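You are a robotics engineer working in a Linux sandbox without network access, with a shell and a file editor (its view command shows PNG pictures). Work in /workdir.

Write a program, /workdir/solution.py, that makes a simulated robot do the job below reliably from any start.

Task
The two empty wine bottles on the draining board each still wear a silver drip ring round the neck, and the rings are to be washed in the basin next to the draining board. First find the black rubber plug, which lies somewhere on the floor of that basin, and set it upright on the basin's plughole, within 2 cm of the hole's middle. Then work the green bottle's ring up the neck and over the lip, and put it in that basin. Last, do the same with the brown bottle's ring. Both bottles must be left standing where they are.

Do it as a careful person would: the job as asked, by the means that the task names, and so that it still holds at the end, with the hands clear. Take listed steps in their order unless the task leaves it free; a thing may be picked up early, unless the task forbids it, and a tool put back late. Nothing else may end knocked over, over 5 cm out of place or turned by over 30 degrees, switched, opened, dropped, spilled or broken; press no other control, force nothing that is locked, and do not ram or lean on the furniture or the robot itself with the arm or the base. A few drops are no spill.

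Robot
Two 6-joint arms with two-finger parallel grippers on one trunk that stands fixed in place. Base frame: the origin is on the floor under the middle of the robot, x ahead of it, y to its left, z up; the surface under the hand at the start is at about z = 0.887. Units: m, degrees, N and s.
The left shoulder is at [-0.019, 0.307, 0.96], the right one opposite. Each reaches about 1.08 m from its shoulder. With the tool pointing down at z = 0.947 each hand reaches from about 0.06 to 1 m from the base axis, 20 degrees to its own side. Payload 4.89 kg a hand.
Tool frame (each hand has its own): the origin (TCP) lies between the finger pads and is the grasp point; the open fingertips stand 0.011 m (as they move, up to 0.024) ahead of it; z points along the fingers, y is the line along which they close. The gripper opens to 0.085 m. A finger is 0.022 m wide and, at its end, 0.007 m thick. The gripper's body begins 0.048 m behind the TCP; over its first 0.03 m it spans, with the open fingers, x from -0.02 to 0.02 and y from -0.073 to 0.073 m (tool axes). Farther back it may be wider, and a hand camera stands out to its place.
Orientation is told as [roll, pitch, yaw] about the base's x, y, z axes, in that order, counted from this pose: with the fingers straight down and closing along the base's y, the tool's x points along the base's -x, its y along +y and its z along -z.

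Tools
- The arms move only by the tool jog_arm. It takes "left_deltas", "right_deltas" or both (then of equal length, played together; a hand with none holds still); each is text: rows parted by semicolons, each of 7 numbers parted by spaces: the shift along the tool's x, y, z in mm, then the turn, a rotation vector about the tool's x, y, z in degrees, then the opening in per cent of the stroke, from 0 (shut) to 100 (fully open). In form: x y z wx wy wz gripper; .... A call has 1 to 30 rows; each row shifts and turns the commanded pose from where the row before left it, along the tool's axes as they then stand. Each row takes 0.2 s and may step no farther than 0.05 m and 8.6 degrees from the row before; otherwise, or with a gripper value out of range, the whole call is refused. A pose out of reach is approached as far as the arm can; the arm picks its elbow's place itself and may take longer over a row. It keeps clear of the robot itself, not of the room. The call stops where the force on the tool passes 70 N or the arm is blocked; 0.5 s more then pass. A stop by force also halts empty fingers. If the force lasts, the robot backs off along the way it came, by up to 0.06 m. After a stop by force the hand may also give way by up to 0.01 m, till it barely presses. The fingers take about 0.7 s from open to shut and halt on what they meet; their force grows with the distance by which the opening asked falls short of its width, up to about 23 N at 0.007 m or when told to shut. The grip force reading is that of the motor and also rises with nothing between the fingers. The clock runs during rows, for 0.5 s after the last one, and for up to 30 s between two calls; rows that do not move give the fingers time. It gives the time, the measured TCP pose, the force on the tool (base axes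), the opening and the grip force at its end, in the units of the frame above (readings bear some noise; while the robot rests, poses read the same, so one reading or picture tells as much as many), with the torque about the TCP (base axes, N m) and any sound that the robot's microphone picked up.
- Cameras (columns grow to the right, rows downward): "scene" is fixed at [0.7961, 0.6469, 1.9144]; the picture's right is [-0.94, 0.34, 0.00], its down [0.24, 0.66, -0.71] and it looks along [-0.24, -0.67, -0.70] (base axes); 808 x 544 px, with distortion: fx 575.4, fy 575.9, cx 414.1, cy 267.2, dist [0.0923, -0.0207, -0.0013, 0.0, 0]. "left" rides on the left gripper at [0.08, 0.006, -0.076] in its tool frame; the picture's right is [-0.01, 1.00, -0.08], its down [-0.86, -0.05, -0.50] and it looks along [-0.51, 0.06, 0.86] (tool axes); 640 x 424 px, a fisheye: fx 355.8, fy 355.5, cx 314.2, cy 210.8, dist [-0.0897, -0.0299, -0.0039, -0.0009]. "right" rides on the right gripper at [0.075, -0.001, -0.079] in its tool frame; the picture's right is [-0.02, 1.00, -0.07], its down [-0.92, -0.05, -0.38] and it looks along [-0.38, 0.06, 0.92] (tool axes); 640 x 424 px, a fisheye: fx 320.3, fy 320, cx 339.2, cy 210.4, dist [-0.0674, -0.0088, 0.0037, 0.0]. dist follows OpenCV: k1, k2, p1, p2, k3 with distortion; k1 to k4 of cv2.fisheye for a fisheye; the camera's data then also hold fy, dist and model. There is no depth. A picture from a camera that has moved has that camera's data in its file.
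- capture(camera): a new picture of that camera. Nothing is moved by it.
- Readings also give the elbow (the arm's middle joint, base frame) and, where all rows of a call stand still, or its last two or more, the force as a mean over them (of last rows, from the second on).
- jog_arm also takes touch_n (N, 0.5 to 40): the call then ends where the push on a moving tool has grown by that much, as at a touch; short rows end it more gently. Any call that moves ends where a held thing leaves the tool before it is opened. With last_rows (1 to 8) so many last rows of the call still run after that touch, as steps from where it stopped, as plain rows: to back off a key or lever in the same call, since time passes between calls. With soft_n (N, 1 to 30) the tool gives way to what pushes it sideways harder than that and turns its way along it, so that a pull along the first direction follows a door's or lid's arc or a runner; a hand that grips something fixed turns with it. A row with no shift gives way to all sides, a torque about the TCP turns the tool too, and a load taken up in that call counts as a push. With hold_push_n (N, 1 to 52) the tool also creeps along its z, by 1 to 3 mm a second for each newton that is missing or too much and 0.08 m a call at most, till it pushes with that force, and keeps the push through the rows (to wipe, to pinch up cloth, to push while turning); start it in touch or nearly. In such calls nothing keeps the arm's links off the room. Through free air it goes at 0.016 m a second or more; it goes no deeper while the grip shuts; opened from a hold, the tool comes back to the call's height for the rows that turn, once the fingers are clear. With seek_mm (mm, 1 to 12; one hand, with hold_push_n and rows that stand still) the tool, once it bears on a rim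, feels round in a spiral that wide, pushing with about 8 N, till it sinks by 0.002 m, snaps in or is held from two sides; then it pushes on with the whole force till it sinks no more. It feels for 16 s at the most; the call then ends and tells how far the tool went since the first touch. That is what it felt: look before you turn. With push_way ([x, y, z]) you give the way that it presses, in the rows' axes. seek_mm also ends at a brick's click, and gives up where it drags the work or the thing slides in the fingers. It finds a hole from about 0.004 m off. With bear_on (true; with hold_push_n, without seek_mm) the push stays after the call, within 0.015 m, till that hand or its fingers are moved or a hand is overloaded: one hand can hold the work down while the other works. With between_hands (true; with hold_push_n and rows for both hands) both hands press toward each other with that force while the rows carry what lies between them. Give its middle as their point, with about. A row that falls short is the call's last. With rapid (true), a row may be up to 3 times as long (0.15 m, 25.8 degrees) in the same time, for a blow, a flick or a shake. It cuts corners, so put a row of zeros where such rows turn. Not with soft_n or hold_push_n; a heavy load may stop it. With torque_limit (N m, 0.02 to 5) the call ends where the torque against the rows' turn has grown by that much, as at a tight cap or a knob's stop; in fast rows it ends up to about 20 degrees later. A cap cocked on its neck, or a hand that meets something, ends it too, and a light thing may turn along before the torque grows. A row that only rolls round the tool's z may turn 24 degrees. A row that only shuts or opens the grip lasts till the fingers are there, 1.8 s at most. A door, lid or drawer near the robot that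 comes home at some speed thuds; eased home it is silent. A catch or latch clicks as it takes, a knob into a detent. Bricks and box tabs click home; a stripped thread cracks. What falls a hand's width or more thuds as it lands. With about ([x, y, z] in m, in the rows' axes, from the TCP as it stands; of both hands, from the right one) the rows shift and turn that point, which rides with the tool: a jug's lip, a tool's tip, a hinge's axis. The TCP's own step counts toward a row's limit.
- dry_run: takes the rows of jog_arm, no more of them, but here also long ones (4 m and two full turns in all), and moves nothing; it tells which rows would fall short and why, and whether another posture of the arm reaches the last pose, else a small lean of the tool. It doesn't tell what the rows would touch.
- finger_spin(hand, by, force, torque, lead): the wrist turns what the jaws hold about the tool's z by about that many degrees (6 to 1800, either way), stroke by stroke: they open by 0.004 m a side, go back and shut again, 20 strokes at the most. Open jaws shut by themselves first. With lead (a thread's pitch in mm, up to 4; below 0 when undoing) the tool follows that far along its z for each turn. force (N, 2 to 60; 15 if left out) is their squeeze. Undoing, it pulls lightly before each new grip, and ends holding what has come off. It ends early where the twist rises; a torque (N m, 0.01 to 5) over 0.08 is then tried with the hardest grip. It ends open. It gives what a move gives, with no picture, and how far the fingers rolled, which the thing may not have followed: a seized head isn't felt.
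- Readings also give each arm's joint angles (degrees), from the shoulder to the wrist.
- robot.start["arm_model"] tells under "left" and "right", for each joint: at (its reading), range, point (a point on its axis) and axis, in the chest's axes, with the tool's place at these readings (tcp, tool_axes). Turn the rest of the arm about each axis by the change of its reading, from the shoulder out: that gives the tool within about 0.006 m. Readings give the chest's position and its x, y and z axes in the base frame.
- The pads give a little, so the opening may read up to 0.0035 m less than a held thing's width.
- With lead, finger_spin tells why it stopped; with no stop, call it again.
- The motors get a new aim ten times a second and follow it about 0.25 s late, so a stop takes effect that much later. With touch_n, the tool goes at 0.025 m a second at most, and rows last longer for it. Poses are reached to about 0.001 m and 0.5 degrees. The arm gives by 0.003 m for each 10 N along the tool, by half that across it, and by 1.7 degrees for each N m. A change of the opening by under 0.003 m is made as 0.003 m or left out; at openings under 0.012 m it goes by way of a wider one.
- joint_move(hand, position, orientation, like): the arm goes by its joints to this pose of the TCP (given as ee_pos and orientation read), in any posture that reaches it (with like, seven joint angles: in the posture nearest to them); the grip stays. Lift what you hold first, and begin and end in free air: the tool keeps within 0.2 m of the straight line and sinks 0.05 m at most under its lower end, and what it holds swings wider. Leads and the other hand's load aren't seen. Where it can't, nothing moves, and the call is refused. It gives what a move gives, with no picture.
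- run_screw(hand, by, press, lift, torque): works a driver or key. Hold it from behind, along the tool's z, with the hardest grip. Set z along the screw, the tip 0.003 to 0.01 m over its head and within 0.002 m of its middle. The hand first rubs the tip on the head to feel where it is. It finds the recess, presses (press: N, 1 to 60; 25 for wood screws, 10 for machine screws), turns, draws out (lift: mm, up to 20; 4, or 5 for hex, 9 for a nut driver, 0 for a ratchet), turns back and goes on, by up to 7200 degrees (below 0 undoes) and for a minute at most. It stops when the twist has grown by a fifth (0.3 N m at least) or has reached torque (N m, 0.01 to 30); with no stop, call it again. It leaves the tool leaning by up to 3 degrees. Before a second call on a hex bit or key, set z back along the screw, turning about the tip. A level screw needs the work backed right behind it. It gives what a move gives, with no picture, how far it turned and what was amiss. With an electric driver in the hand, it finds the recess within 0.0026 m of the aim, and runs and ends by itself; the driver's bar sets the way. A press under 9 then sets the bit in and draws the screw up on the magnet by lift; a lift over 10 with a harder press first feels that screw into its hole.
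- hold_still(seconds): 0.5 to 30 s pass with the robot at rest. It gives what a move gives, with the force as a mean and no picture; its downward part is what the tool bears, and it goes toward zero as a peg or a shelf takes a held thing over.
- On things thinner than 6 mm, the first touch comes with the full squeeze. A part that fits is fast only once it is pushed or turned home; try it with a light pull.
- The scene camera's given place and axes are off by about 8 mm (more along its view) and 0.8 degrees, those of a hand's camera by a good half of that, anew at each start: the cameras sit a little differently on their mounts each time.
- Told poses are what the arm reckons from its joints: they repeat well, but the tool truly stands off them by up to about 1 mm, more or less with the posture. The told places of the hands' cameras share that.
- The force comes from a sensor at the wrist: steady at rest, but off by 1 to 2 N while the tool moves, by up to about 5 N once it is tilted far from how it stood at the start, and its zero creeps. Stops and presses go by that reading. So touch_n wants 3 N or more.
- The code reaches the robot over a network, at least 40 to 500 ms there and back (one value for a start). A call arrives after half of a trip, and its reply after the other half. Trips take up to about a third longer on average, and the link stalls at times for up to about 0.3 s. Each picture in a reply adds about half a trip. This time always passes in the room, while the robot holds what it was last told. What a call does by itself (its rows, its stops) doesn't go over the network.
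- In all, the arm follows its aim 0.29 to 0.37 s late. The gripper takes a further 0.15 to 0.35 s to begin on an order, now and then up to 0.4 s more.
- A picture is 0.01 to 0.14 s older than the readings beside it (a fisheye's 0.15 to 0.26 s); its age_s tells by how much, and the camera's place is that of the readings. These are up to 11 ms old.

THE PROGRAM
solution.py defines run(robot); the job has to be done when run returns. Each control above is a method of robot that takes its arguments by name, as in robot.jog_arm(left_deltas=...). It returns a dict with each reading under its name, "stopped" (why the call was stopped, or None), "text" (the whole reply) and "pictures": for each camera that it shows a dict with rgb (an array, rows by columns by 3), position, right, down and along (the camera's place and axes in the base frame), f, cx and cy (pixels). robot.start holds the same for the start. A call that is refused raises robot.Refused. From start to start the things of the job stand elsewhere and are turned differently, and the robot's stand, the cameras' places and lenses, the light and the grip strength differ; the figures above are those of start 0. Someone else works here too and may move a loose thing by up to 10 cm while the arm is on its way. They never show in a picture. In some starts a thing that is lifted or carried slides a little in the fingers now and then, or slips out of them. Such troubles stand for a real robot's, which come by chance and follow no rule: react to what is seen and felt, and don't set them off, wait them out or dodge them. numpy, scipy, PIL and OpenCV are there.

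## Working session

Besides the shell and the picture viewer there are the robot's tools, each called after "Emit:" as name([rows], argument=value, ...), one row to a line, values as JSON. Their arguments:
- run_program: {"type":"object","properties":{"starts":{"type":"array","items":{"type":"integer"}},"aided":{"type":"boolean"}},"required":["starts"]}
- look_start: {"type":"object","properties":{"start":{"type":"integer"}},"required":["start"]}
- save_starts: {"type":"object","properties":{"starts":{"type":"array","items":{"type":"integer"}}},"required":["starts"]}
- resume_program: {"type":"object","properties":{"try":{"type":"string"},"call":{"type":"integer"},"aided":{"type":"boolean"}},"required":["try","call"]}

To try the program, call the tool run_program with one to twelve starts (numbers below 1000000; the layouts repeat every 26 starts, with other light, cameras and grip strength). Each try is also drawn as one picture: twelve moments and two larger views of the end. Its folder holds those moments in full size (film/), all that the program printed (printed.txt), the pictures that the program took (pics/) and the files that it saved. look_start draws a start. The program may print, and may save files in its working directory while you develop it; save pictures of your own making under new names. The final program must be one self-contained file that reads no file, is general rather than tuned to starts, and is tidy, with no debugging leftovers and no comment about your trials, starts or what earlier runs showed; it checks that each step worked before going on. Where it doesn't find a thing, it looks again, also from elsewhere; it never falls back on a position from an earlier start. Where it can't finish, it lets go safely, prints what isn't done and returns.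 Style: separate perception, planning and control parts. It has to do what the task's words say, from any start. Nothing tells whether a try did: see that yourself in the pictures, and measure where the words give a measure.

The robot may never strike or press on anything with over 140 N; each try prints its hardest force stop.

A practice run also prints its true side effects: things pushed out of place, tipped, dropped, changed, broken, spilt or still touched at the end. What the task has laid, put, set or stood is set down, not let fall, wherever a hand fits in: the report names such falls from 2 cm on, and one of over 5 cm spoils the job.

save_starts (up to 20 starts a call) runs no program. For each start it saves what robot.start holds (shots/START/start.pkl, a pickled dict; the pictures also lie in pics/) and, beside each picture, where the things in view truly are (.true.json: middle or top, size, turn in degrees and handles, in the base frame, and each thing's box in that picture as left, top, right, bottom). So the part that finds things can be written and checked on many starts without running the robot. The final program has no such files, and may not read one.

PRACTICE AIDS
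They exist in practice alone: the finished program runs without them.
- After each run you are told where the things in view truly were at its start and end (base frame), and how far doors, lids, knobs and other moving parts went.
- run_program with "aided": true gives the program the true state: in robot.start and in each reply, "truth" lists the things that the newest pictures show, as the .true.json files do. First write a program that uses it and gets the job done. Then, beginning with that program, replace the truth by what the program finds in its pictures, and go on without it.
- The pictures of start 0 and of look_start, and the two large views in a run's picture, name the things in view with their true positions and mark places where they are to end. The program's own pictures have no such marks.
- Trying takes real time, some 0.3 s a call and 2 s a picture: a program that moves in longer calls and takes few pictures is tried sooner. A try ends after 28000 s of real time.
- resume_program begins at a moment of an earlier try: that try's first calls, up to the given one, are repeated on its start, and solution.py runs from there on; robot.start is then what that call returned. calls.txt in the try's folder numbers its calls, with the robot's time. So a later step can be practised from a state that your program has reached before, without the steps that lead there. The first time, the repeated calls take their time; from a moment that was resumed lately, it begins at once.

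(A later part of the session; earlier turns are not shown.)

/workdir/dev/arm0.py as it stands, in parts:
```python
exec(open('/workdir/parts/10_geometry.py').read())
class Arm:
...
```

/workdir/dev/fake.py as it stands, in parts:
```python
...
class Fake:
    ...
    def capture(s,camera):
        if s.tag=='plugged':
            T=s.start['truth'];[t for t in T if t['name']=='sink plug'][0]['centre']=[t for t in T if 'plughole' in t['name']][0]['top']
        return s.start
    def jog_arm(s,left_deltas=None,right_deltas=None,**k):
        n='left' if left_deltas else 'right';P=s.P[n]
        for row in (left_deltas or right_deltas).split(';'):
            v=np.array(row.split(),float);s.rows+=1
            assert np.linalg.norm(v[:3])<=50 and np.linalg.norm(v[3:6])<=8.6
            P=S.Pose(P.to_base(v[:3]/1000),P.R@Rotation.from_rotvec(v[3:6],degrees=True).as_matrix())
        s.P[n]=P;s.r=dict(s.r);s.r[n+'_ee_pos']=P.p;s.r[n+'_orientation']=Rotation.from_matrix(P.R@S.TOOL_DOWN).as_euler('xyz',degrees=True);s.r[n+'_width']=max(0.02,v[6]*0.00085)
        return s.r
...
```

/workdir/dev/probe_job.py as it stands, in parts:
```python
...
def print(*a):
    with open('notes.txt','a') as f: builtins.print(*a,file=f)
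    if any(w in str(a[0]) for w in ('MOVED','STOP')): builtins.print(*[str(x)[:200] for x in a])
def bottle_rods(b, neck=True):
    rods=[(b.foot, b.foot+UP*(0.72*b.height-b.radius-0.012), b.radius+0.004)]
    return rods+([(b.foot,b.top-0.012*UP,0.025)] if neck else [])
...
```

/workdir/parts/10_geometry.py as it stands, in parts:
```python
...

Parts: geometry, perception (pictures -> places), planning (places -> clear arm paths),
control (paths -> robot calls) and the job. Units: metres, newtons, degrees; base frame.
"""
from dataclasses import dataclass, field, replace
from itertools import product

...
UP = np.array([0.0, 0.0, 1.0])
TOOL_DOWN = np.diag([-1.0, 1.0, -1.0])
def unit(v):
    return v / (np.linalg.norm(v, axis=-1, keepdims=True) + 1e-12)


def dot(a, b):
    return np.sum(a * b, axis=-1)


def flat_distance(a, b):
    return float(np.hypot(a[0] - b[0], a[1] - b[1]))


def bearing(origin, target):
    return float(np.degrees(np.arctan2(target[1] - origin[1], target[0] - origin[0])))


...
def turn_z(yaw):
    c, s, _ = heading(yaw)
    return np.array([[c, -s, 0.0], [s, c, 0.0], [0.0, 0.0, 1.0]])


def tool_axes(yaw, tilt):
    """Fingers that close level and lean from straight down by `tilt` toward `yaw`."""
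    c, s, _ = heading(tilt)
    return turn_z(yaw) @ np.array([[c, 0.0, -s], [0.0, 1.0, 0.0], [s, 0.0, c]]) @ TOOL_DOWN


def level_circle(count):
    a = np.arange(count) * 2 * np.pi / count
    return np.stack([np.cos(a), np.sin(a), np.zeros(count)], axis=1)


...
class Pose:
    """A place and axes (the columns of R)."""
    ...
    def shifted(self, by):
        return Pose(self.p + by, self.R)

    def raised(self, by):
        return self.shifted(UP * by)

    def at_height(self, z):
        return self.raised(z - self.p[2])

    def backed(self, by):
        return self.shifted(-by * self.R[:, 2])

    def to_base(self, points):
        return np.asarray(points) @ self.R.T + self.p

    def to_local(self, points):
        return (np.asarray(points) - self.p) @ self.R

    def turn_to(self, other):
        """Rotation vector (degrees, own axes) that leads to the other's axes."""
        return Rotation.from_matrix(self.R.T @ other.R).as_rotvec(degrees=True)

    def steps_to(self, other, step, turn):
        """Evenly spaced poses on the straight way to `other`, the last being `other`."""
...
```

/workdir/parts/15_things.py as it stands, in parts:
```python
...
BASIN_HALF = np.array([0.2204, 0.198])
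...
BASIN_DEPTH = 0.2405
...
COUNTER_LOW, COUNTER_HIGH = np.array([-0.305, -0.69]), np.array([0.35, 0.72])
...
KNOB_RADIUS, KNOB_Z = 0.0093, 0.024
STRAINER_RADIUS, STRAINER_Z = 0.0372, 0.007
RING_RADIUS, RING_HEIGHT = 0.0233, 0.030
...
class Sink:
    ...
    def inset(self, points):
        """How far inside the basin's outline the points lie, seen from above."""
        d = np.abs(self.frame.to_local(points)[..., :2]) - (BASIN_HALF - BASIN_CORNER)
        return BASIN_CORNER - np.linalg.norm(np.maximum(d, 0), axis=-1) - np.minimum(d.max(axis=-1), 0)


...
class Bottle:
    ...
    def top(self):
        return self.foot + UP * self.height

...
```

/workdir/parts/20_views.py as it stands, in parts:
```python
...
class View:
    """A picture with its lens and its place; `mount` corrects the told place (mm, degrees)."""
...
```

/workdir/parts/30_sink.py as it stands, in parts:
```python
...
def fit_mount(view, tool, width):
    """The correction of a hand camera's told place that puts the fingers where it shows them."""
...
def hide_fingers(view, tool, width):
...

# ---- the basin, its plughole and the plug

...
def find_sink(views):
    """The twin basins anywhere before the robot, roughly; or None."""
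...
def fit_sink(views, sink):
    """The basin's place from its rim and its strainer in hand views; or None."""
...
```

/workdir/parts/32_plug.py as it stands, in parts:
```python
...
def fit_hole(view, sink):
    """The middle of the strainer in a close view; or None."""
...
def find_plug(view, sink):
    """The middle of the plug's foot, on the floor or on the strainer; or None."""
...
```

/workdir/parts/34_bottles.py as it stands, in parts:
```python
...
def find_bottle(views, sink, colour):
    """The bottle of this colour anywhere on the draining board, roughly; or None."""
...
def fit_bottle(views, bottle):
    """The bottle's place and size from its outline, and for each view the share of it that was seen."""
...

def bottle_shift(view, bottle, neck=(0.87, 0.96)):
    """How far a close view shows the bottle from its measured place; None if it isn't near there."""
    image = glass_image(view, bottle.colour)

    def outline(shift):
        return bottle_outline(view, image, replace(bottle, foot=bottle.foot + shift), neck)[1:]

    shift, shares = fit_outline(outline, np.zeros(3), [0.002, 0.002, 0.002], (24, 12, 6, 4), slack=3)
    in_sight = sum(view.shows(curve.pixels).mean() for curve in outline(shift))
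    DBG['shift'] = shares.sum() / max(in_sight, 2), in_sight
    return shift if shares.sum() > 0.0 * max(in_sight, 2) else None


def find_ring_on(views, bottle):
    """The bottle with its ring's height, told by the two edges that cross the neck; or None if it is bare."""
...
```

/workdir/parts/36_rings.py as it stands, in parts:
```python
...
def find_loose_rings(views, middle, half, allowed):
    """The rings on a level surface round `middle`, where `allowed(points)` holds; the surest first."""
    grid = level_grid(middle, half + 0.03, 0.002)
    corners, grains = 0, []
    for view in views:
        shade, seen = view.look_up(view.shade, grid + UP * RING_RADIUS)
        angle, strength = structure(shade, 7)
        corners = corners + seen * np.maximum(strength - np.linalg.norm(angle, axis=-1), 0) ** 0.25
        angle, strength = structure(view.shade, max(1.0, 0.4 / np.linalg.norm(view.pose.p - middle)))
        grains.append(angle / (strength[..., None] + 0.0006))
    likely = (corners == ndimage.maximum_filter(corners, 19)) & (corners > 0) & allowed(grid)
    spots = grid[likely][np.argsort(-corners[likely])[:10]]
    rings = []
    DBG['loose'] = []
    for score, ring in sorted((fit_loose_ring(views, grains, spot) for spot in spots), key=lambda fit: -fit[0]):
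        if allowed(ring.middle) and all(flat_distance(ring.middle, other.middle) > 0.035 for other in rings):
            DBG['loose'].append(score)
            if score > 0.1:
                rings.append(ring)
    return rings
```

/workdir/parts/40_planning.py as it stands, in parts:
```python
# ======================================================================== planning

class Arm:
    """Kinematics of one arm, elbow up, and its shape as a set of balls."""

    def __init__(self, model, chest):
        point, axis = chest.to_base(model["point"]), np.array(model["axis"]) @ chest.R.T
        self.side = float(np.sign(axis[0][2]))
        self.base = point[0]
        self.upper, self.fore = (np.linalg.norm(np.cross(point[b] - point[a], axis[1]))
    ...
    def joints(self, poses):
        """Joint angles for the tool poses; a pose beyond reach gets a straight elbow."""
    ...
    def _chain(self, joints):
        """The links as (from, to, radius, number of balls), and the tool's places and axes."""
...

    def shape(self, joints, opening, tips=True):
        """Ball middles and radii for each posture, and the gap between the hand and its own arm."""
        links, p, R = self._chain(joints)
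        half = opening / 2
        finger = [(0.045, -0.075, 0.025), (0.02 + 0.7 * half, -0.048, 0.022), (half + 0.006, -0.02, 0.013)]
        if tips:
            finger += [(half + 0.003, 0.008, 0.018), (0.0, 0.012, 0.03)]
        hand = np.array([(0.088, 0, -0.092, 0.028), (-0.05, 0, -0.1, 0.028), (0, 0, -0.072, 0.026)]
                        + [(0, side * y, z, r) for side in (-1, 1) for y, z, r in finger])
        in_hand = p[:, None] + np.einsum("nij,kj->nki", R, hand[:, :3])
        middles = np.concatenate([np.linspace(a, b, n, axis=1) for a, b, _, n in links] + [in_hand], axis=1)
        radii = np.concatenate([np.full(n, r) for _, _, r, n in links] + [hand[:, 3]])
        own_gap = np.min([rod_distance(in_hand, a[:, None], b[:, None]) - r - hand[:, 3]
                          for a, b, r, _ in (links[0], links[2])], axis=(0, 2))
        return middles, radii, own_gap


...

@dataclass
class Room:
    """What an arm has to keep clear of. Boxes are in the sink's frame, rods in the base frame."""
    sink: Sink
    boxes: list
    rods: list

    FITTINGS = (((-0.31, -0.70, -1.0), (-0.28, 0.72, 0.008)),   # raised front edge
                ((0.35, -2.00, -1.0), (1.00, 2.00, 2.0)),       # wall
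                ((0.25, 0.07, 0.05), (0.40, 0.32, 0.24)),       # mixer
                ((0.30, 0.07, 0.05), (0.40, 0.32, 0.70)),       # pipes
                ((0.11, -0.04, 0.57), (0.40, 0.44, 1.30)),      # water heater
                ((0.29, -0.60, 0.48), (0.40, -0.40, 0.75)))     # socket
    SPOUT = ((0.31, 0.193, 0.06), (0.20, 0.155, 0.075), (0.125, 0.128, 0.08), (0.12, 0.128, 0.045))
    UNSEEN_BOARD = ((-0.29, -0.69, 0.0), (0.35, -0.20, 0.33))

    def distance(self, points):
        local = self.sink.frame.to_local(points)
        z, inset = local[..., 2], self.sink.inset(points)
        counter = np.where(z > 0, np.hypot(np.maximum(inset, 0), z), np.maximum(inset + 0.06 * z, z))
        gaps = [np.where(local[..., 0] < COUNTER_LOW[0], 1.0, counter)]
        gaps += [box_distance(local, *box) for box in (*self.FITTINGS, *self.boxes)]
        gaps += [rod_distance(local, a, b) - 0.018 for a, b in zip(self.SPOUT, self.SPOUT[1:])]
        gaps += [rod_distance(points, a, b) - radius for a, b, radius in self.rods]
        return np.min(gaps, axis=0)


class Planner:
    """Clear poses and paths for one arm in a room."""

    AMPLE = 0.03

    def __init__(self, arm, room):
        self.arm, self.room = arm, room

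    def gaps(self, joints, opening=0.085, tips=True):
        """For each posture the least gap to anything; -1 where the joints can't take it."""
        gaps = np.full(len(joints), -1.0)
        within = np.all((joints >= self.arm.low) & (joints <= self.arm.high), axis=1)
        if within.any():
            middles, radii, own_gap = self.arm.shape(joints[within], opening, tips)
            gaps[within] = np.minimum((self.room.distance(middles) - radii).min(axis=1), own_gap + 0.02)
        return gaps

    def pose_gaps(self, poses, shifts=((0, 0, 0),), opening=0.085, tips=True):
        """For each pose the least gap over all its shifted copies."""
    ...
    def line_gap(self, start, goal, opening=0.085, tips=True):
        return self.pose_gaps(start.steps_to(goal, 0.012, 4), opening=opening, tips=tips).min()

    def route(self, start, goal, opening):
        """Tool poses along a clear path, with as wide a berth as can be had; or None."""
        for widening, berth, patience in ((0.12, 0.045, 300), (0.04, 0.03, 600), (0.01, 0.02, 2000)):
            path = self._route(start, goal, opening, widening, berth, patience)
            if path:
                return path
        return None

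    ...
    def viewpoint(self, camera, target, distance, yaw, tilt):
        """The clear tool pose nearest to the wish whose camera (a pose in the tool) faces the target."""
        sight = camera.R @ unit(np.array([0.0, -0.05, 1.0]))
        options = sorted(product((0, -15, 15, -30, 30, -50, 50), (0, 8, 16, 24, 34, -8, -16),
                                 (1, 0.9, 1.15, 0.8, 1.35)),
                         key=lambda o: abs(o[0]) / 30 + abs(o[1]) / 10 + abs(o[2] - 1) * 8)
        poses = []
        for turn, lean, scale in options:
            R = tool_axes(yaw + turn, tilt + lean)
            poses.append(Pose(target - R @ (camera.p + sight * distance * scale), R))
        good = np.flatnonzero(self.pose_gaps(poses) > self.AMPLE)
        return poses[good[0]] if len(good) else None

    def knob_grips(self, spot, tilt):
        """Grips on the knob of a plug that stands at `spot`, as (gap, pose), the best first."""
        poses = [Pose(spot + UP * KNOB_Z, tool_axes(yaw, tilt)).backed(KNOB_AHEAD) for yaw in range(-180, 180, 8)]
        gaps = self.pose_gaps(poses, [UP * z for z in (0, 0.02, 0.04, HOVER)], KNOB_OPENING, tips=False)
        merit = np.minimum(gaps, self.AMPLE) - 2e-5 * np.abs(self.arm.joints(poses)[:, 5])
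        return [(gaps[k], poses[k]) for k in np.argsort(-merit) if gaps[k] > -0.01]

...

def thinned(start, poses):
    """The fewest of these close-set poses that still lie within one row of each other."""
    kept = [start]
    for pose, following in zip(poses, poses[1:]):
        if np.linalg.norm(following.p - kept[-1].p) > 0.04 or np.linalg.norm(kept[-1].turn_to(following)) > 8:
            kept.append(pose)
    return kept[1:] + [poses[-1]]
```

View /workdir/pics/m.png

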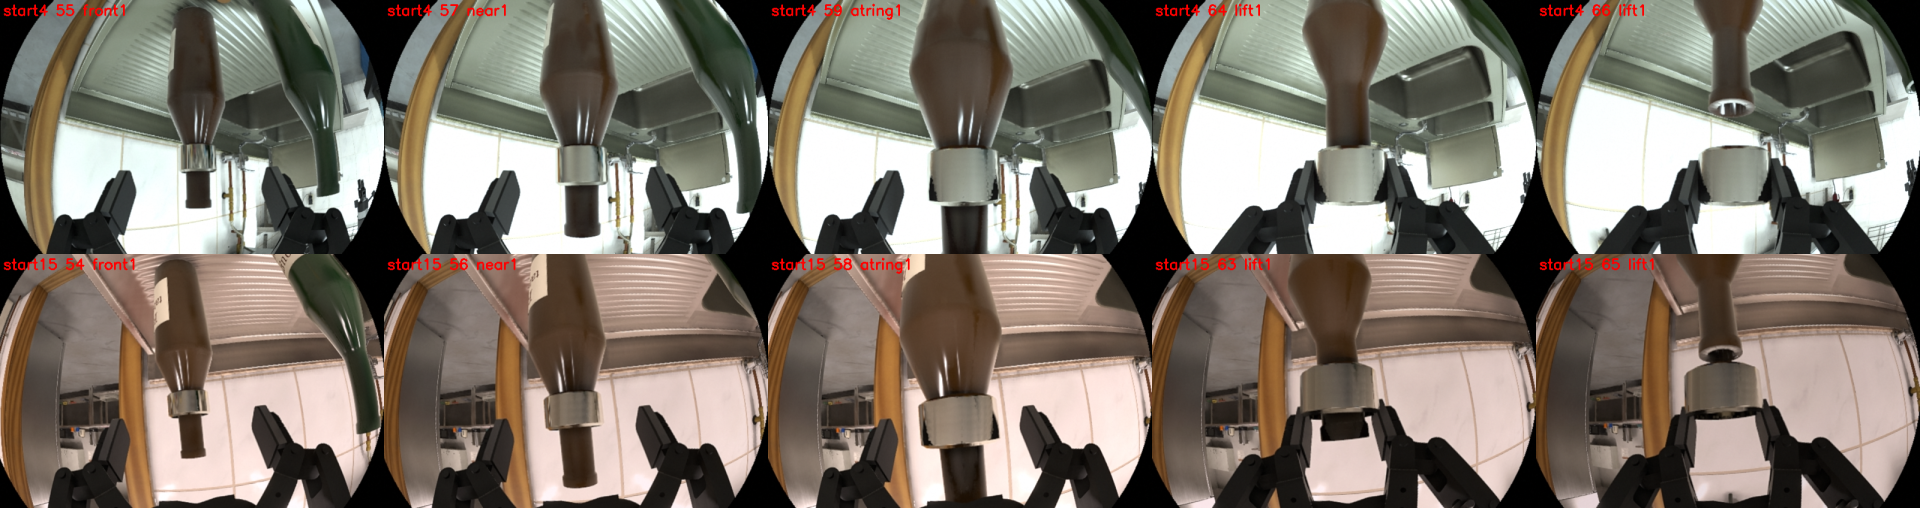

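```bash
cd /workdir && python - <<'EOF'
s=open('parts/34_bottles.py').read()
s=s.replace("shares.sum() > 0.0 * max","shares.sum() > 0.55 * max")
open('parts/34_bottles.py','w').write(s)
s=open('parts/36_rings.py').read()
s=s.replace("if score > 0.1:","if score > (0.52 if len(views) == 1 else 0.44):")
open('parts/36_rings.py','w').write(s)

s=open('parts/30_sink.py').read()
s=s.replace('''# ---- the basin, its plughole''','''class HandCamera:
    """Makes views of a hand's pictures; it learns its mount from the open fingers in them."""

    def __init__(self):
        self.mount, self.sureness, self.fits_left, self.in_tool = np.zeros(6), 0.5, 5, None

    def view(self, picture, tool, width):
        if self.sureness < 0.85 and self.fits_left and width > 0.08:
            self.fits_left -= 1
            mount, sureness = fit_mount(View(picture), tool, width)
            if sureness > self.sureness:
                self.mount, self.sureness = mount, sureness
        view = View(picture, self.mount)
        hide_fingers(view, tool, width)
        self.in_tool = Pose(tool.to_local(view.pose.p), tool.R.T @ view.pose.R)
        return view


# ---- the basin, its plughole''')
open('parts/30_sink.py','w').write(s)

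s=open('parts/40_planning.py').read()
s=s.replace('''# ======================================================================== planning
''','''# ======================================================================== planning

STROKE = 0.085
KNOB_AHEAD, KNOB_OPENING = 0.015, 0.05
RING_AHEAD, RING_OPENING, LOOSE_GRIP_Z = 0.008, 0.068, 0.03
HOVER, OVER_LIP = 0.06, 0.055
LEAST_GAP, FAIR_GAP, AMPLE_GAP = 0.003, 0.015, 0.03

''')
s=s.replace('''    def shape(self, joints''','''    def rods(self, pose):
        """The arm at this tool pose, as an obstacle to the other."""
        links = self._chain(self.joints([pose]))[0]
        return [(a[0], b[0], r) for a, b, r, _ in links] + [(pose.backed(0.02).p, pose.backed(0.08).p, 0.09)]

    def parked(self):
        side = np.sign(self.base[1])
        return Pose(np.array([0.36, 0.38 * side, 1.33]), tool_axes(0, 20))

    def shape(self, joints''')
a=s.index("@dataclass\nclass Room");b=s.index("    FITTINGS")
s=s[:a]+'''def bottle_rods(bottle, margin=0.003):
    """Body, ring and neck as rods with round ends."""
    return [(bottle.foot, bottle.foot + UP * 0.58 * bottle.height, bottle.radius + margin),
            (bottle.foot, bottle.ring + UP * 0.005, RING_RADIUS + margin),
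            (bottle.foot, bottle.top - UP * 0.008, bottle.lip_radius + margin)]


@dataclass
class Room:
    """What an arm has to keep clear of. Boxes are in the sink's frame, rods in the base frame."""
    sink: Sink
    boxes: list
    rods: list

'''+s[b:]
s=s.replace('''    UNSEEN_BOARD =''','''    STAND = (((-0.03, 0, 0.8), (-0.03, 0, 1.7), 0.06), ((0.03, -0.5, 0.7), (0.03, 0.5, 0.7), 0.14))
    UNSEEN_BOARD =''').replace("for a, b, radius in self.rods]","for a, b, radius in (*self.STAND, *self.rods)]")
s=s.replace("    AMPLE = 0.03\n\n","").replace("self.AMPLE","AMPLE_GAP").replace("opening=0.085","opening=STROKE")
a=s.index("    def knob_grips")
s=s[:a]+'''    def best_of(self, poses, heights, opening):
        """The poses, each reached from straight above, as (gap, pose); the best first."""
        gaps = self.pose_gaps(poses, np.outer(heights, UP), opening, tips=False)
        merit = np.minimum(gaps, AMPLE_GAP) - 2e-5 * np.abs(self.arm.joints(poses)[:, 5])
        return [(gaps[k], poses[k]) for k in np.argsort(-merit)]

    def knob_grips(self, plug, tilt):
        poses = [grip_on_knob(plug, tool_axes(yaw, tilt)) for yaw in range(-180, 180, 4)]
        return self.best_of(poses, (0, 0.02, 0.04, HOVER), KNOB_OPENING)

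    def plug_move(self, plug, hole):
        """(gap, pick, put): two grips of one tilt, so that the plug stays upright between them."""
        def merit(gap, pick, put):
            return (min(gap, AMPLE_GAP) + 0.012 * -pick.R[2, 2] - 2e-5 * np.linalg.norm(pick.turn_to(put)))

        best = None
        for tilt in range(-10, -47, -4):
            picks, puts = self.knob_grips(plug, tilt), self.knob_grips(hole + UP * STRAINER_Z, tilt)
            pairs = [(min(a[0], b[0]), a[1], b[1]) for a, b in product(picks[:12], puts[:30])]
            for gap, pick, put in sorted(pairs, key=lambda pair: -merit(*pair))[:30:2]:
                if best and merit(gap, pick, put) <= merit(*best):
                    break
                gap = min(gap, self.line_gap(pick.raised(0.018), put.raised(0.011), 0.02, tips=False))
                if not best or merit(gap, pick, put) > merit(*best):
                    best = gap, pick, put
        return best

    def ring_grip(self, bottle):
        """(gap, yaw, tilt) of a grip from the side that can come in level and lift past the lip."""
        facing = bearing(self.arm.base, bottle.foot)
        options = list(product(facing + np.arange(-80, 81, 10), (45, 50, 55, 60, 66, 72)))
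        gaps = []
        for yaw, tilt in options:
            grip = grip_on_ring(bottle, yaw, tilt)
            way = grip.steps_to(stood_off(grip), 0.025, 5) + grip.steps_to(over_lip(grip, bottle), 0.03, 5)
            gaps.append(self.pose_gaps([grip] + way, tips=False).min())
        merit = [min(gap, 0.045) - 5e-4 * tilt - 1e-4 * abs(yaw - facing) for gap, (yaw, tilt) in zip(gaps, options)]
        best = int(np.argmax(merit))
        return gaps[best], *options[best]

    def loose_grip(self, ring):
        """(gap, pose) of a grip from above across a loose ring's outside."""
        standing = ring.axis[2] > 0.5
        spot = ring.middle + UP * (LOOSE_GRIP_Z - RING_AHEAD - (RING_HEIGHT / 2 if standing else RING_RADIUS))
        yaws = range(0, 360, 15) if standing else bearing((0, 0), ring.axis) + np.arange(0, 360, 90)
        grips = [self.best_of([Pose(spot, tool_axes(yaw, tilt)).backed(RING_AHEAD) for yaw in yaws],
                              (0, 0.03, HOVER), RING_OPENING)[0] for tilt in (0, 12, -12, 24, -24, 35, -35)]
        return max(grips, key=lambda grip: min(grip[0], 0.02))

    def ring_put(self, held, spots):
        """(gap, pose) that sets a ring, which was taken up by the grip `held`, on one of the spots."""
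        wished = np.degrees(np.arctan2(-held.R[2, 0], -held.R[2, 2]))
        best, best_merit = (-1.0, None), -np.inf
        for tilt in sorted((-30, -20, -10, 0, 10, 18, 25, 30, 35), key=lambda t: abs(t - wished)):
            bonus = -5e-4 * abs(tilt - wished)
            if AMPLE_GAP + bonus <= best_merit or not spots:
                break
            axes = [tool_axes(yaw, tilt) for yaw in range(-180, 180, 15)]
            poses = [Pose(spot + 0.02 * UP - RING_AHEAD * R[:, 2], R) for spot in spots for R in axes]
            gap, pose = self.best_of(poses, (-0.004, 0.03, HOVER), RING_OPENING)[0]
            merit = min(gap, AMPLE_GAP) + 2 * min(gap - FAIR_GAP, 0) + bonus
            if merit > best_merit:
                best, best_merit = (gap, pose), merit
        return best


def free_floor(sink, rings):
    """Spots on the basin's floor that are well away from the plug and from these rings."""
    spots = sink.frame.to_base(list(product(np.linspace(-0.135, 0.135, 12), np.linspace(-0.115, 0.115, 11),
                                            [-BASIN_DEPTH])))
    return [spot for spot in spots if flat_distance(spot, sink.hole) > 0.09
            and all(flat_distance(spot, ring.middle) > 0.08 for ring in rings)]


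def free_counter(sink, bottles):
    """Spots on the counter beside the basin that are well away from the bottles."""
    spots = sink.frame.to_base([(x, -0.25, 0) for x in np.linspace(-0.2, 0.2, 17)])
    return [spot for spot in spots if all(flat_distance(spot, bottle.foot) > 0.11 for bottle in bottles)]


def grip_on_knob(plug, axes):
    return Pose(plug + UP * KNOB_Z, axes).backed(KNOB_AHEAD)


def grip_on_ring(bottle, yaw, tilt):
    return Pose(bottle.ring + 0.002 * UP, tool_axes(yaw, tilt)).backed(RING_AHEAD)


def stood_off(grip, share=1.0):
    """A pose on the way in to a grip from the side: share 1 is the stand-off, 0 the grip."""
    return grip.shifted(share * (0.03 * UP - 0.11 * unit(grip.R[:, 2] * (1, 1, 0))))


def over_lip(grip, bottle, by=OVER_LIP):
    """The grip raised till the ring's middle is that far above the bottle's top."""
    return grip.shifted(bottle.top - bottle.ring + by * UP)


'''+s[s.index("def thinned"):]
open('parts/40_planning.py','w').write(s)
EOF
cat > parts/50_control.py <<'EOF'
# ========================================================================= control

class Setback(Exception):
    """A step didn't work; the job may try it again."""


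class Hand:
    """One arm's commanded pose and opening, its readings and camera, and the calls that move it."""

    def __init__(self, robot, name):
        self.robot, self.name, self.reading = robot, name, robot.start
        chest = Pose(np.array(robot.start["chest position"]), np.array(robot.start["chest axes"]).T)
        self.arm, self.camera = Arm(robot.start["arm_model"][name], chest), HandCamera()
        self.aim, self.opening = self.pose, min(self.width, STROKE)
        self.first_view = self.camera.view(robot.start["pictures"][name], self.pose, self.width)

    @property
    def pose(self):
        turn = Rotation.from_euler("xyz", self.reading[self.name + "_orientation"], degrees=True)
        return Pose(np.array(self.reading[self.name + "_ee_pos"]), turn.as_matrix() @ TOOL_DOWN)

    @property
    def width(self):
        return self.reading[self.name + "_width"]

    @property
    def holding(self):
        return self.opening == 0 and self.width > 0.008

    def look(self):
        picture = self.robot.capture(camera=self.name)["pictures"][self.name]
        return self.camera.view(picture, self.pose, self.width)

    def move(self, poses, step=0.045):
        """Go straight from pose to pose through free air and come to rest."""
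        self._follow(poses, step, rest=2)

    def feel(self, poses, step, force):
        """Go slowly and stop at a touch. Tells whether there was one."""
        return self._follow(poses, step, rest=2, touch_n=force)

    def set_opening(self, opening):
        self.opening = opening
        self._follow([], 1.0, rest=3)

    def grasp(self, name, least, most):
        """Shut the fingers on a thing whose width lies in that range."""
        self.set_opening(0.0)
        width = self.width
        if not least < width < most:
            raise Setback(f"the fingers shut to {1000 * width:.0f} mm, so they don't hold the {name}")

    def _follow(self, poses, step, rest, **options):
        aims = [self.aim]
        for pose in poses:
            aims += aims[-1].steps_to(pose, step, 8.3)
        aims += [aims[-1]] * rest
        for first in range(0, len(aims) - 1, 30):
            was_holding = self.holding and bool(poses)
            reached = first + self._jog(aims[first:first + 31], options)
            stopped = self.reading["stopped"] or ""
            if "left the tool" in stopped or (was_holding and not self.holding):
                self._jog([self.aim] * 4, {})
                raise Setback("what the fingers held slipped out")
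            touched = "as was asked" in stopped
            astray = np.linalg.norm(self.aim.p - self.pose.p) > 0.012
            if "leant on" in self.reading["text"] or astray or (stopped and not touched):
                self._jog(self._way_back(aims[:reached + 1]), {})
                raise Setback(f"the {self.name} arm was held back on its way")
            if touched:
                return True
        return False

    def _way_back(self, aims):
        way = [self.aim]
        for aim in aims[::-1]:
            way += way[-1].steps_to(aim, 0.02, 8.3)
            if np.linalg.norm(aim.p - self.aim.p) > 0.03:
                break
        return way[:31]

    def _jog(self, aims, options):
        """One call through these aims, the first being the present one. Returns the last one passed."""
        rows = [" ".join(f"{v:.3f}" for v in (*1000 * a.to_local(b.p), *a.turn_to(b), 100 * self.opening / STROKE))
                for a, b in zip(aims, aims[1:])]
        self.reading = self.robot.jog_arm(**{self.name + "_deltas": ";".join(rows)}, **options)
        stopped, measured = self.reading["stopped"], self.pose
        if not stopped:
            self.aim = measured if "now the measured one" in self.reading["text"] else aims[-1]
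            return len(rows)
        line = [(k, pose) for k, (a, b) in enumerate(zip(aims, aims[1:])) for pose in a.steps_to(b, 0.0003, 1)]
        passed, nearest = min(line, key=lambda point: np.linalg.norm(point[1].p - measured.p))
        self.aim = nearest if "on the row's line" in stopped else measured
        return passed


EOF
cat > parts/60_job.py <<'EOF'
# ============================================================================= job

PLUG_CENTRED, PLUG_STILL_ON = 0.006, 0.014
ATTEMPTS = 7
OTHER_ANGLES = (0, 20, -20, 35, -35, 10, -10)


class Job:
    """The steps of the task, each checked, and what is known of the room."""

    def __init__(self, robot):
        self.robot = robot
        self.left, self.right = Hand(robot, "left"), Hand(robot, "right")
        self.sink, self.hole, self.bottles, self.rings_in_basin = None, None, {}, []

    # ---- getting about

    def other(self, hand):
        return self.left if hand is self.right else self.right

    def planner(self, hand, reaching_for=None, other_parked=False):
        other = self.other(hand)
        rods = other.arm.rods(other.arm.parked() if other_parked else other.aim)
        for colour, bottle in self.bottles.items():
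            rods += bottle_rods(replace(bottle, height=0.45 * bottle.height) if colour == reaching_for else bottle)
        return Planner(hand.arm, Room(self.sink, [] if len(self.bottles) == 2 else [Room.UNSEEN_BOARD], rods))

    def go(self, hand, goal):
        path = self.planner(hand).route(hand.aim, goal, max(hand.width, hand.opening))
        if path is None:
            raise Setback(f"the {hand.name} arm has no clear way")
        hand.move(path)

    def park(self, hand):
        if np.linalg.norm(hand.aim.p - hand.arm.parked().p) > 0.01:
            self.go(hand, hand.arm.parked())

    def look_at(self, hand, target, distance, yaw, tilt):
        pose = self.planner(hand).viewpoint(hand.camera.in_tool, target, distance, yaw, tilt)
        if pose is None:
            raise Setback(f"the {hand.name} hand has no clear place to look from")
        hand.opening = STROKE
        self.go(hand, pose)
        return hand.look()

    def better_hand(self, first, plan):
        """(hand, plan) of the first hand if its plan has a fair gap, else of the one with more room."""
        choice = first, plan(first)
        if choice[1][0] < FAIR_GAP:
            choice = max(choice, (self.other(first), plan(self.other(first))), key=lambda option: option[1][0])
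        if choice[1][0] < LEAST_GAP:
            raise Setback("neither arm has room to take it")
        self.park(self.other(choice[0]))
        return choice

    # ---- looking round

    def survey_sink(self, turn):
        views = [self.left.first_view, self.right.first_view]
        if turn:
            views = [self.glance(hand, turn) for hand in (self.left, self.right)]
        rough = self.sink or find_sink(views + [View(self.robot.start["pictures"]["scene"])])
        self.sink = rough and fit_sink(views, rough)
        if self.sink is None:
            raise Setback("the basin isn't in sight")
        views = []
        for depth, distance, yaw, tilt in ((0, 0.36, 0, -8), (BASIN_DEPTH, 0.33, -30, -20)):
            target = self.sink.frame.p - depth * UP
            views.append(self.look_at(self.left, target, distance, self.sink.yaw + yaw + turn, tilt))
            sink = fit_sink(views, self.sink)
            if sink is None:
                raise Setback("the basin's rim isn't clear from above")
            self.sink, self.hole, self.basin_views = sink, sink.hole, views

    def glance(self, hand, turn):
        """A view with the hand turned on the spot."""
        before = hand.aim
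        hand.move([Pose(before.p, turn_z(turn) @ before.R)])
        view = hand.look()
        hand.move([before])
        return view

    def survey_board(self, turn):
        board = self.sink.frame.to_base([0, -0.44, 0.13])
        views = []
        for yaw in (-20, 15, 45, -45):
            views.append(self.look_at(self.right, board, 0.56, self.sink.yaw + yaw + turn / 2, 25))
            bottles = {colour: measure_bottle(views, self.sink, colour) for colour in ("green", "brown")}
            if all(bottles.values()):
                self.bottles = bottles
                return
        raise Setback("not both bottles are seen standing on the draining board")

    def survey_basin(self, hand, turn):
        """Two new views of the basin's floor, and the rings on it."""
        facing = bearing(hand.arm.base, self.hole) + turn
        self.basin_views = [self.look_at(hand, self.hole, 0.45, facing + yaw, tilt) for yaw, tilt in ((0, -8), (20, -28))]
        self.rings_in_basin = find_loose_rings(self.basin_views, self.sink.hole, BASIN_HALF[0], self.on_open_floor)

    def on_open_floor(self, points):
        return (self.sink.inset(points) > 0.015) & (np.linalg.norm((points - self.hole)[..., :2], axis=-1) > 0.02)

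    def plug_in(self, views):
        for view in views[::-1]:
            plug = find_plug(view, self.sink)
            if plug is not None:
                return plug
        raise Setback("the plug isn't in sight")

    # ---- the plug

    def seat_plug(self, turn):
        if turn:
            self.park(self.right)
            self.survey_basin(self.left, turn)
        plug = self.plug_in(self.basin_views)
        if flat_distance(plug, self.hole) < (PLUG_CENTRED if turn in OTHER_ANGLES[:3] else PLUG_STILL_ON):
            return
        hand, (_, pick, put) = self.better_hand(
            self.left, lambda hand: self.planner(hand, other_parked=True).plug_move(plug, self.hole))
        hand.opening = KNOB_OPENING
        if flat_distance(plug, self.hole) > 0.05:
            self.go(hand, put.raised(HOVER))
            hole = fit_hole(hand.look(), self.sink)
            self.hole = self.hole if hole is None else hole
        self.take_plug(hand, plug, pick)
        try:
            put = grip_on_knob(self.hole + UP * STRAINER_Z, put.R)
            carried = put.raised(0.04 if self.rings_in_basin else 0.011)
            hand.move([hand.aim.at_height(carried.p[2])], step=0.008)
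            hand.move([carried], step=0.02)
            hand.feel([put.raised(-0.008)], step=0.0015, force=3.5)
        finally:
            self.let_go(hand, KNOB_OPENING)
        miss = flat_distance(self.plug_in([hand.look()]), self.hole)
        if miss > PLUG_CENTRED:
            raise Setback(f"the plug sits {1000 * miss:.0f} mm off the hole's middle")

    def take_plug(self, hand, plug, pick):
        """Come down on the knob, looking from above and again at the last moment, and grip it."""
        self.go(hand, pick.raised(HOVER))
        seen = self.plug_in([hand.look()])
        if flat_distance(seen, plug) > 0.006:
            raise Setback("the plug isn't where it was")
        try:
            pick = grip_on_knob(seen, pick.R)
            hand.move([pick.raised(0.035)], step=0.01)
            if hand.feel([pick], step=0.004, force=5):
                raise Setback("the fingers met something above the plug")
            if flat_distance(self.plug_in([hand.look()]), seen) > 0.004:
                raise Setback("the plug isn't where it was")
            hand.grasp("plug's knob", 0.013, 0.026)
        except Setback:
            self.let_go(hand, KNOB_OPENING)
            raise

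    @staticmethod
    def let_go(hand, opening):
        hand.set_opening(opening)
        hand.move([hand.aim.raised(HOVER)], step=0.015)

    # ---- the rings

    def move_ring(self, colour, count, turn):
        """Bring this bottle's ring into the basin, where it makes `count` rings."""
        if not (self.left.holding or self.right.holding):
            if turn:
                self.park(self.left)
                self.survey_basin(self.right, turn)
                if len(self.rings_in_basin) >= count:
                    return
            self.fetch_ring(colour, turn)
        hand = self.left if self.left.holding else self.right
        self.put_ring(hand)
        self.survey_basin(hand, 0)
        if len(self.rings_in_basin) < count:
            raise Setback("the ring isn't seen in the basin")

    def fetch_ring(self, colour, turn):
        def plan(hand):
            gap, yaw, tilt = self.planner(hand, colour, other_parked=True).ring_grip(self.bottles[colour])
            return min(gap, self.room_to_put(hand, grip_on_ring(self.bottles[colour], yaw, tilt))), yaw, tilt

        self.park(self.left)
        self.survey_board(turn)
        hand, (_, yaw, tilt) = self.better_hand(self.right, plan)
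        bottle = self.measure_ring(hand, self.bottles[colour], yaw, tilt, turn)
        if bottle:
            self.grip_ring(hand, bottle, grip_on_ring(bottle, yaw, tilt))
            self.work_ring_off(hand, bottle)
        else:
            self.pick_up(self.search_counter(turn))

    def room_to_put(self, hand, grip):
        """The gap for setting a ring down in the basin; never under the least, since it can be handed on."""
        gap, _ = self.planner(hand, other_parked=True).ring_put(grip, free_floor(self.sink, self.rings_in_basin))
        return max(gap, LEAST_GAP)

    def measure_ring(self, hand, bottle, yaw, tilt, turn):
        """The bottle and its ring from close by, ending at the stand-off; None if its neck is bare."""
        views = [self.look_at(hand, bottle.ring - 0.03 * UP, 0.28, yaw + side + turn / 2, 42) for side in (-35, 35)]
        bottle = self.refitted(bottle, views)
        self.go(hand, stood_off(grip_on_ring(bottle, yaw, tilt)))
        views.append(hand.look())
        return find_ring_on(views, self.refitted(bottle, views))

    def refitted(self, bottle, views):
        fitted, shares = fit_bottle(views, bottle)
        DBG['refit'] = shares
        if np.mean(shares) < 0.42 or flat_distance(fitted.foot, bottle.foot) > 0.015:
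            raise Setback(f"the {bottle.colour} bottle isn't where it was")
        self.bottles[bottle.colour] = fitted
        return fitted

    def grip_ring(self, hand, bottle, grip):
        """Come in level, making sure twice that the bottle stands between the fingers, and grip."""
        across = grip.R[:, 1]
        try:
            for share, step in ((0.4, 0.02), (0.0, 0.012)):
                hand.move([stood_off(grip, share)], step)
                shift = bottle_shift(hand.look(), bottle)
                if shift is None or abs(dot(shift, across)) > 0.005 or np.hypot(*shift[:2]) > 0.01:
                    raise Setback(f"the {bottle.colour} bottle isn't where it was")
            hand.move([grip.shifted(across * dot(shift + grip.p - hand.pose.p, across))])
            hand.set_opening(0.056)
            hand.grasp("ring", 0.035, 0.054)
        except Setback:
            self.back_out(hand)
            raise

    def work_ring_off(self, hand, bottle):
        """Slide the ring up and over the lip; where it catches, ease it down and try a little aside."""
        grip = hand.aim
        try:
            for aside in (np.zeros(3), *(0.001 * level_circle(4)), *(0.0022 * level_circle(6))):
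                way = grip.shifted(aside)
                under, at, over = (over_lip(way, bottle, by) for by in (-0.032, -0.008, OVER_LIP))
                if not hand.feel([under, at], step=0.004, force=3):
                    shift = bottle_shift(hand.look(), bottle, neck=(0.74, 0.77))
                    if (shift is None or shift[2] < 0.01) and not hand.feel([over], step=0.004, force=3):
                        return
                hand.move([hand.aim.at_height(min(hand.aim.p[2], under.p[2]))], step=0.003)
            hand.feel([grip], step=0.003, force=3)
            raise Setback("the ring catches under the lip")
        except Setback:
            self.back_out(hand)
            raise

    @staticmethod
    def back_out(hand):
        hand.set_opening(STROKE)
        hand.move([stood_off(hand.aim, 0.8)], step=0.02)

    def put_ring(self, hand):
        """Set the ring on the basin's floor, or beside the basin if only the other arm gets in."""
        planner = self.planner(hand)
        gap, put = planner.ring_put(hand.aim, free_floor(self.sink, self.rings_in_basin))
        if gap < LEAST_GAP:
            gap, put = planner.ring_put(hand.aim, free_counter(self.sink, self.bottles.values()))
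        if gap < LEAST_GAP:
            raise Setback("there is no room to set the ring down")
        self.go(hand, put.raised(HOVER))
        hand.move([put.raised(0.035)], step=0.012)
        for _ in range(2):
            if not hand.feel([put.raised(-0.008)], step=0.0015, force=3.5) or hand.aim.p[2] < put.p[2] + 0.008:
                break
        self.let_go(hand, RING_OPENING)

    def search_counter(self, turn):
        """A ring that lies loose on the counter."""
        def open_counter(points):
            local = self.sink.frame.to_local(points)[..., :2]
            apart = [np.linalg.norm((points - b.foot)[..., :2], axis=-1) > 0.05 for b in self.bottles.values()]
            return (np.all((local > COUNTER_LOW) & (local < COUNTER_HIGH - 0.03), axis=-1)
                    & np.all(apart, axis=0) & (self.sink.inset(points) < 0))

        self.park(self.left)
        for x, y, yaw, tilt in ((0, -0.42, 0, -5), (-0.1, -0.3, -25, -15), (0.1, -0.35, -30, 10),
                                (-0.1, -0.55, 25, -15), (0.12, -0.55, 30, 10), (-0.1, -0.05, 30, -10)):
            target = self.sink.frame.to_base([x, y, 0])
            view = self.look_at(self.right, target, 0.52, self.sink.yaw + yaw + turn, tilt)
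            for ring in find_loose_rings([view], target, 0.32, open_counter)[:2]:
                spot = np.append(ring.middle[:2], self.sink.rim_z)
                close = self.look_at(self.right, spot, 0.35, bearing(self.right.arm.base, spot), -10)
                for confirmed in find_loose_rings([view, close], spot, 0.03, open_counter):
                    return confirmed
        raise Setback("the ring is neither on its bottle, nor in the basin, nor seen on the counter")

    def pick_up(self, ring):
        def plan(hand):
            gap, grip = self.planner(hand, other_parked=True).loose_grip(ring)
            return min(gap, self.room_to_put(hand, grip)), grip

        hand, (_, grip) = self.better_hand(self.right, plan)
        hand.opening = RING_OPENING
        self.go(hand, grip.raised(HOVER))
        seen = find_loose_rings([hand.look()], np.append(ring.middle[:2], self.sink.rim_z), 0.02,
                                lambda points: np.linalg.norm((points - ring.middle)[..., :2], axis=-1) < 0.03)
        if not seen or flat_distance(seen[0].middle, ring.middle) > 0.012:
            raise Setback("the ring isn't where it was")
        grip = grip.shifted((seen[0].middle - ring.middle) * (1, 1, 0))
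        try:
            if hand.feel([grip.raised(HOVER - 0.01), grip], step=0.003, force=3.5) and hand.aim.p[2] > grip.p[2] + 0.008:
                raise Setback("the fingers came down on the ring")
            hand.grasp("ring", 0.022, 0.056)
        except Setback:
            self.let_go(hand, RING_OPENING)
            raise
        hand.move([hand.aim.raised(HOVER)], step=0.015)

    # ---- the whole

    def keep_plug_on(self, turn):
        """Check by the newest views of the basin that the plug is still on, and seat it again if not."""
        if turn or flat_distance(self.plug_in(self.basin_views), self.hole) > PLUG_STILL_ON:
            self.seat_plug(turn)

    def persist(self, name, step):
        """Try a step till it works, each time looking from another angle."""
        for turn in OTHER_ANGLES:
            try:
                step(turn)
                return True
            except (Setback, self.robot.Refused) as trouble:
                print(f"Setback in {name}: {trouble}")
        return False

    def withdraw(self, _):
        """Set down whatever is still held and take both hands out of the way."""
        for hand in sorted((self.left, self.right), key=lambda hand: hand.aim.p[2]):
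            if hand.holding:
                self.put_ring(hand)
            self.park(hand)


def run(robot):
    job = Job(robot)
    steps = [("finding the basin", job.survey_sink),
             ("finding the bottles", job.survey_board),
             ("setting the plug on the plughole", job.seat_plug),
             ("putting the green bottle's ring in the basin", partial(job.move_ring, "green", 1)),
             ("checking the plug", job.keep_plug_on),
             ("putting the brown bottle's ring in the basin", partial(job.move_ring, "brown", 2)),
             ("checking the plug", job.keep_plug_on),
             ("checking that both bottles stand", job.survey_board)]
    while steps and job.persist(*steps[0]):
        steps.pop(0)
    undone = [name for name, _ in steps]
    if not job.persist("taking the hands away", job.withdraw):
        undone.append("taking the hands away")
    print("Not done: " + "; ".join(undone) + "." if undone else "Done: the plug is on and both rings are in the basin.")
EOF
python - <<'EOF'
s=open('/workdir/parts/34_bottles.py').read()
s=s.replace('''def bottle_shift(''','''def measure_bottle(views, sink, colour):
    """The bottle of this colour, if at least two of the views show its outline; else None."""
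    bottle = find_bottle(views, sink, colour) if len(views) > 1 else None
    if bottle is None:
        return None
    bottle, shares = fit_bottle(views, bottle)
    DBG['measure_' + colour] = shares
    return bottle if np.sort(shares)[-2] > 0.4 else None


def bottle_shift(''')
open('/workdir/parts/34_bottles.py','w').write(s)
s=open('/workdir/parts/10_geometry.py').read()
s=s.replace("from dataclasses import dataclass, field, replace\n","from dataclasses import dataclass, replace\nfrom functools import partial\n")
open('/workdir/parts/10_geometry.py','w').write(s)
EOF
grep -o "the commanded pose now[^\"]*" -h runs/005_start3/notes.txt | head -2 | cut -c1-150
```

```text
the commanded pose now lies on the row's line, as far along as the tool got 0.0195 [ 0.7 -1.  -0.5] [-0.00015433  0.00039959  0.00641111]
the commanded pose now lies on the row's line, as far along as the tool got 0.0425 [-0.3  0.2  0.5] [ 0.00087583 -0.00222492 -0.00160764]
```

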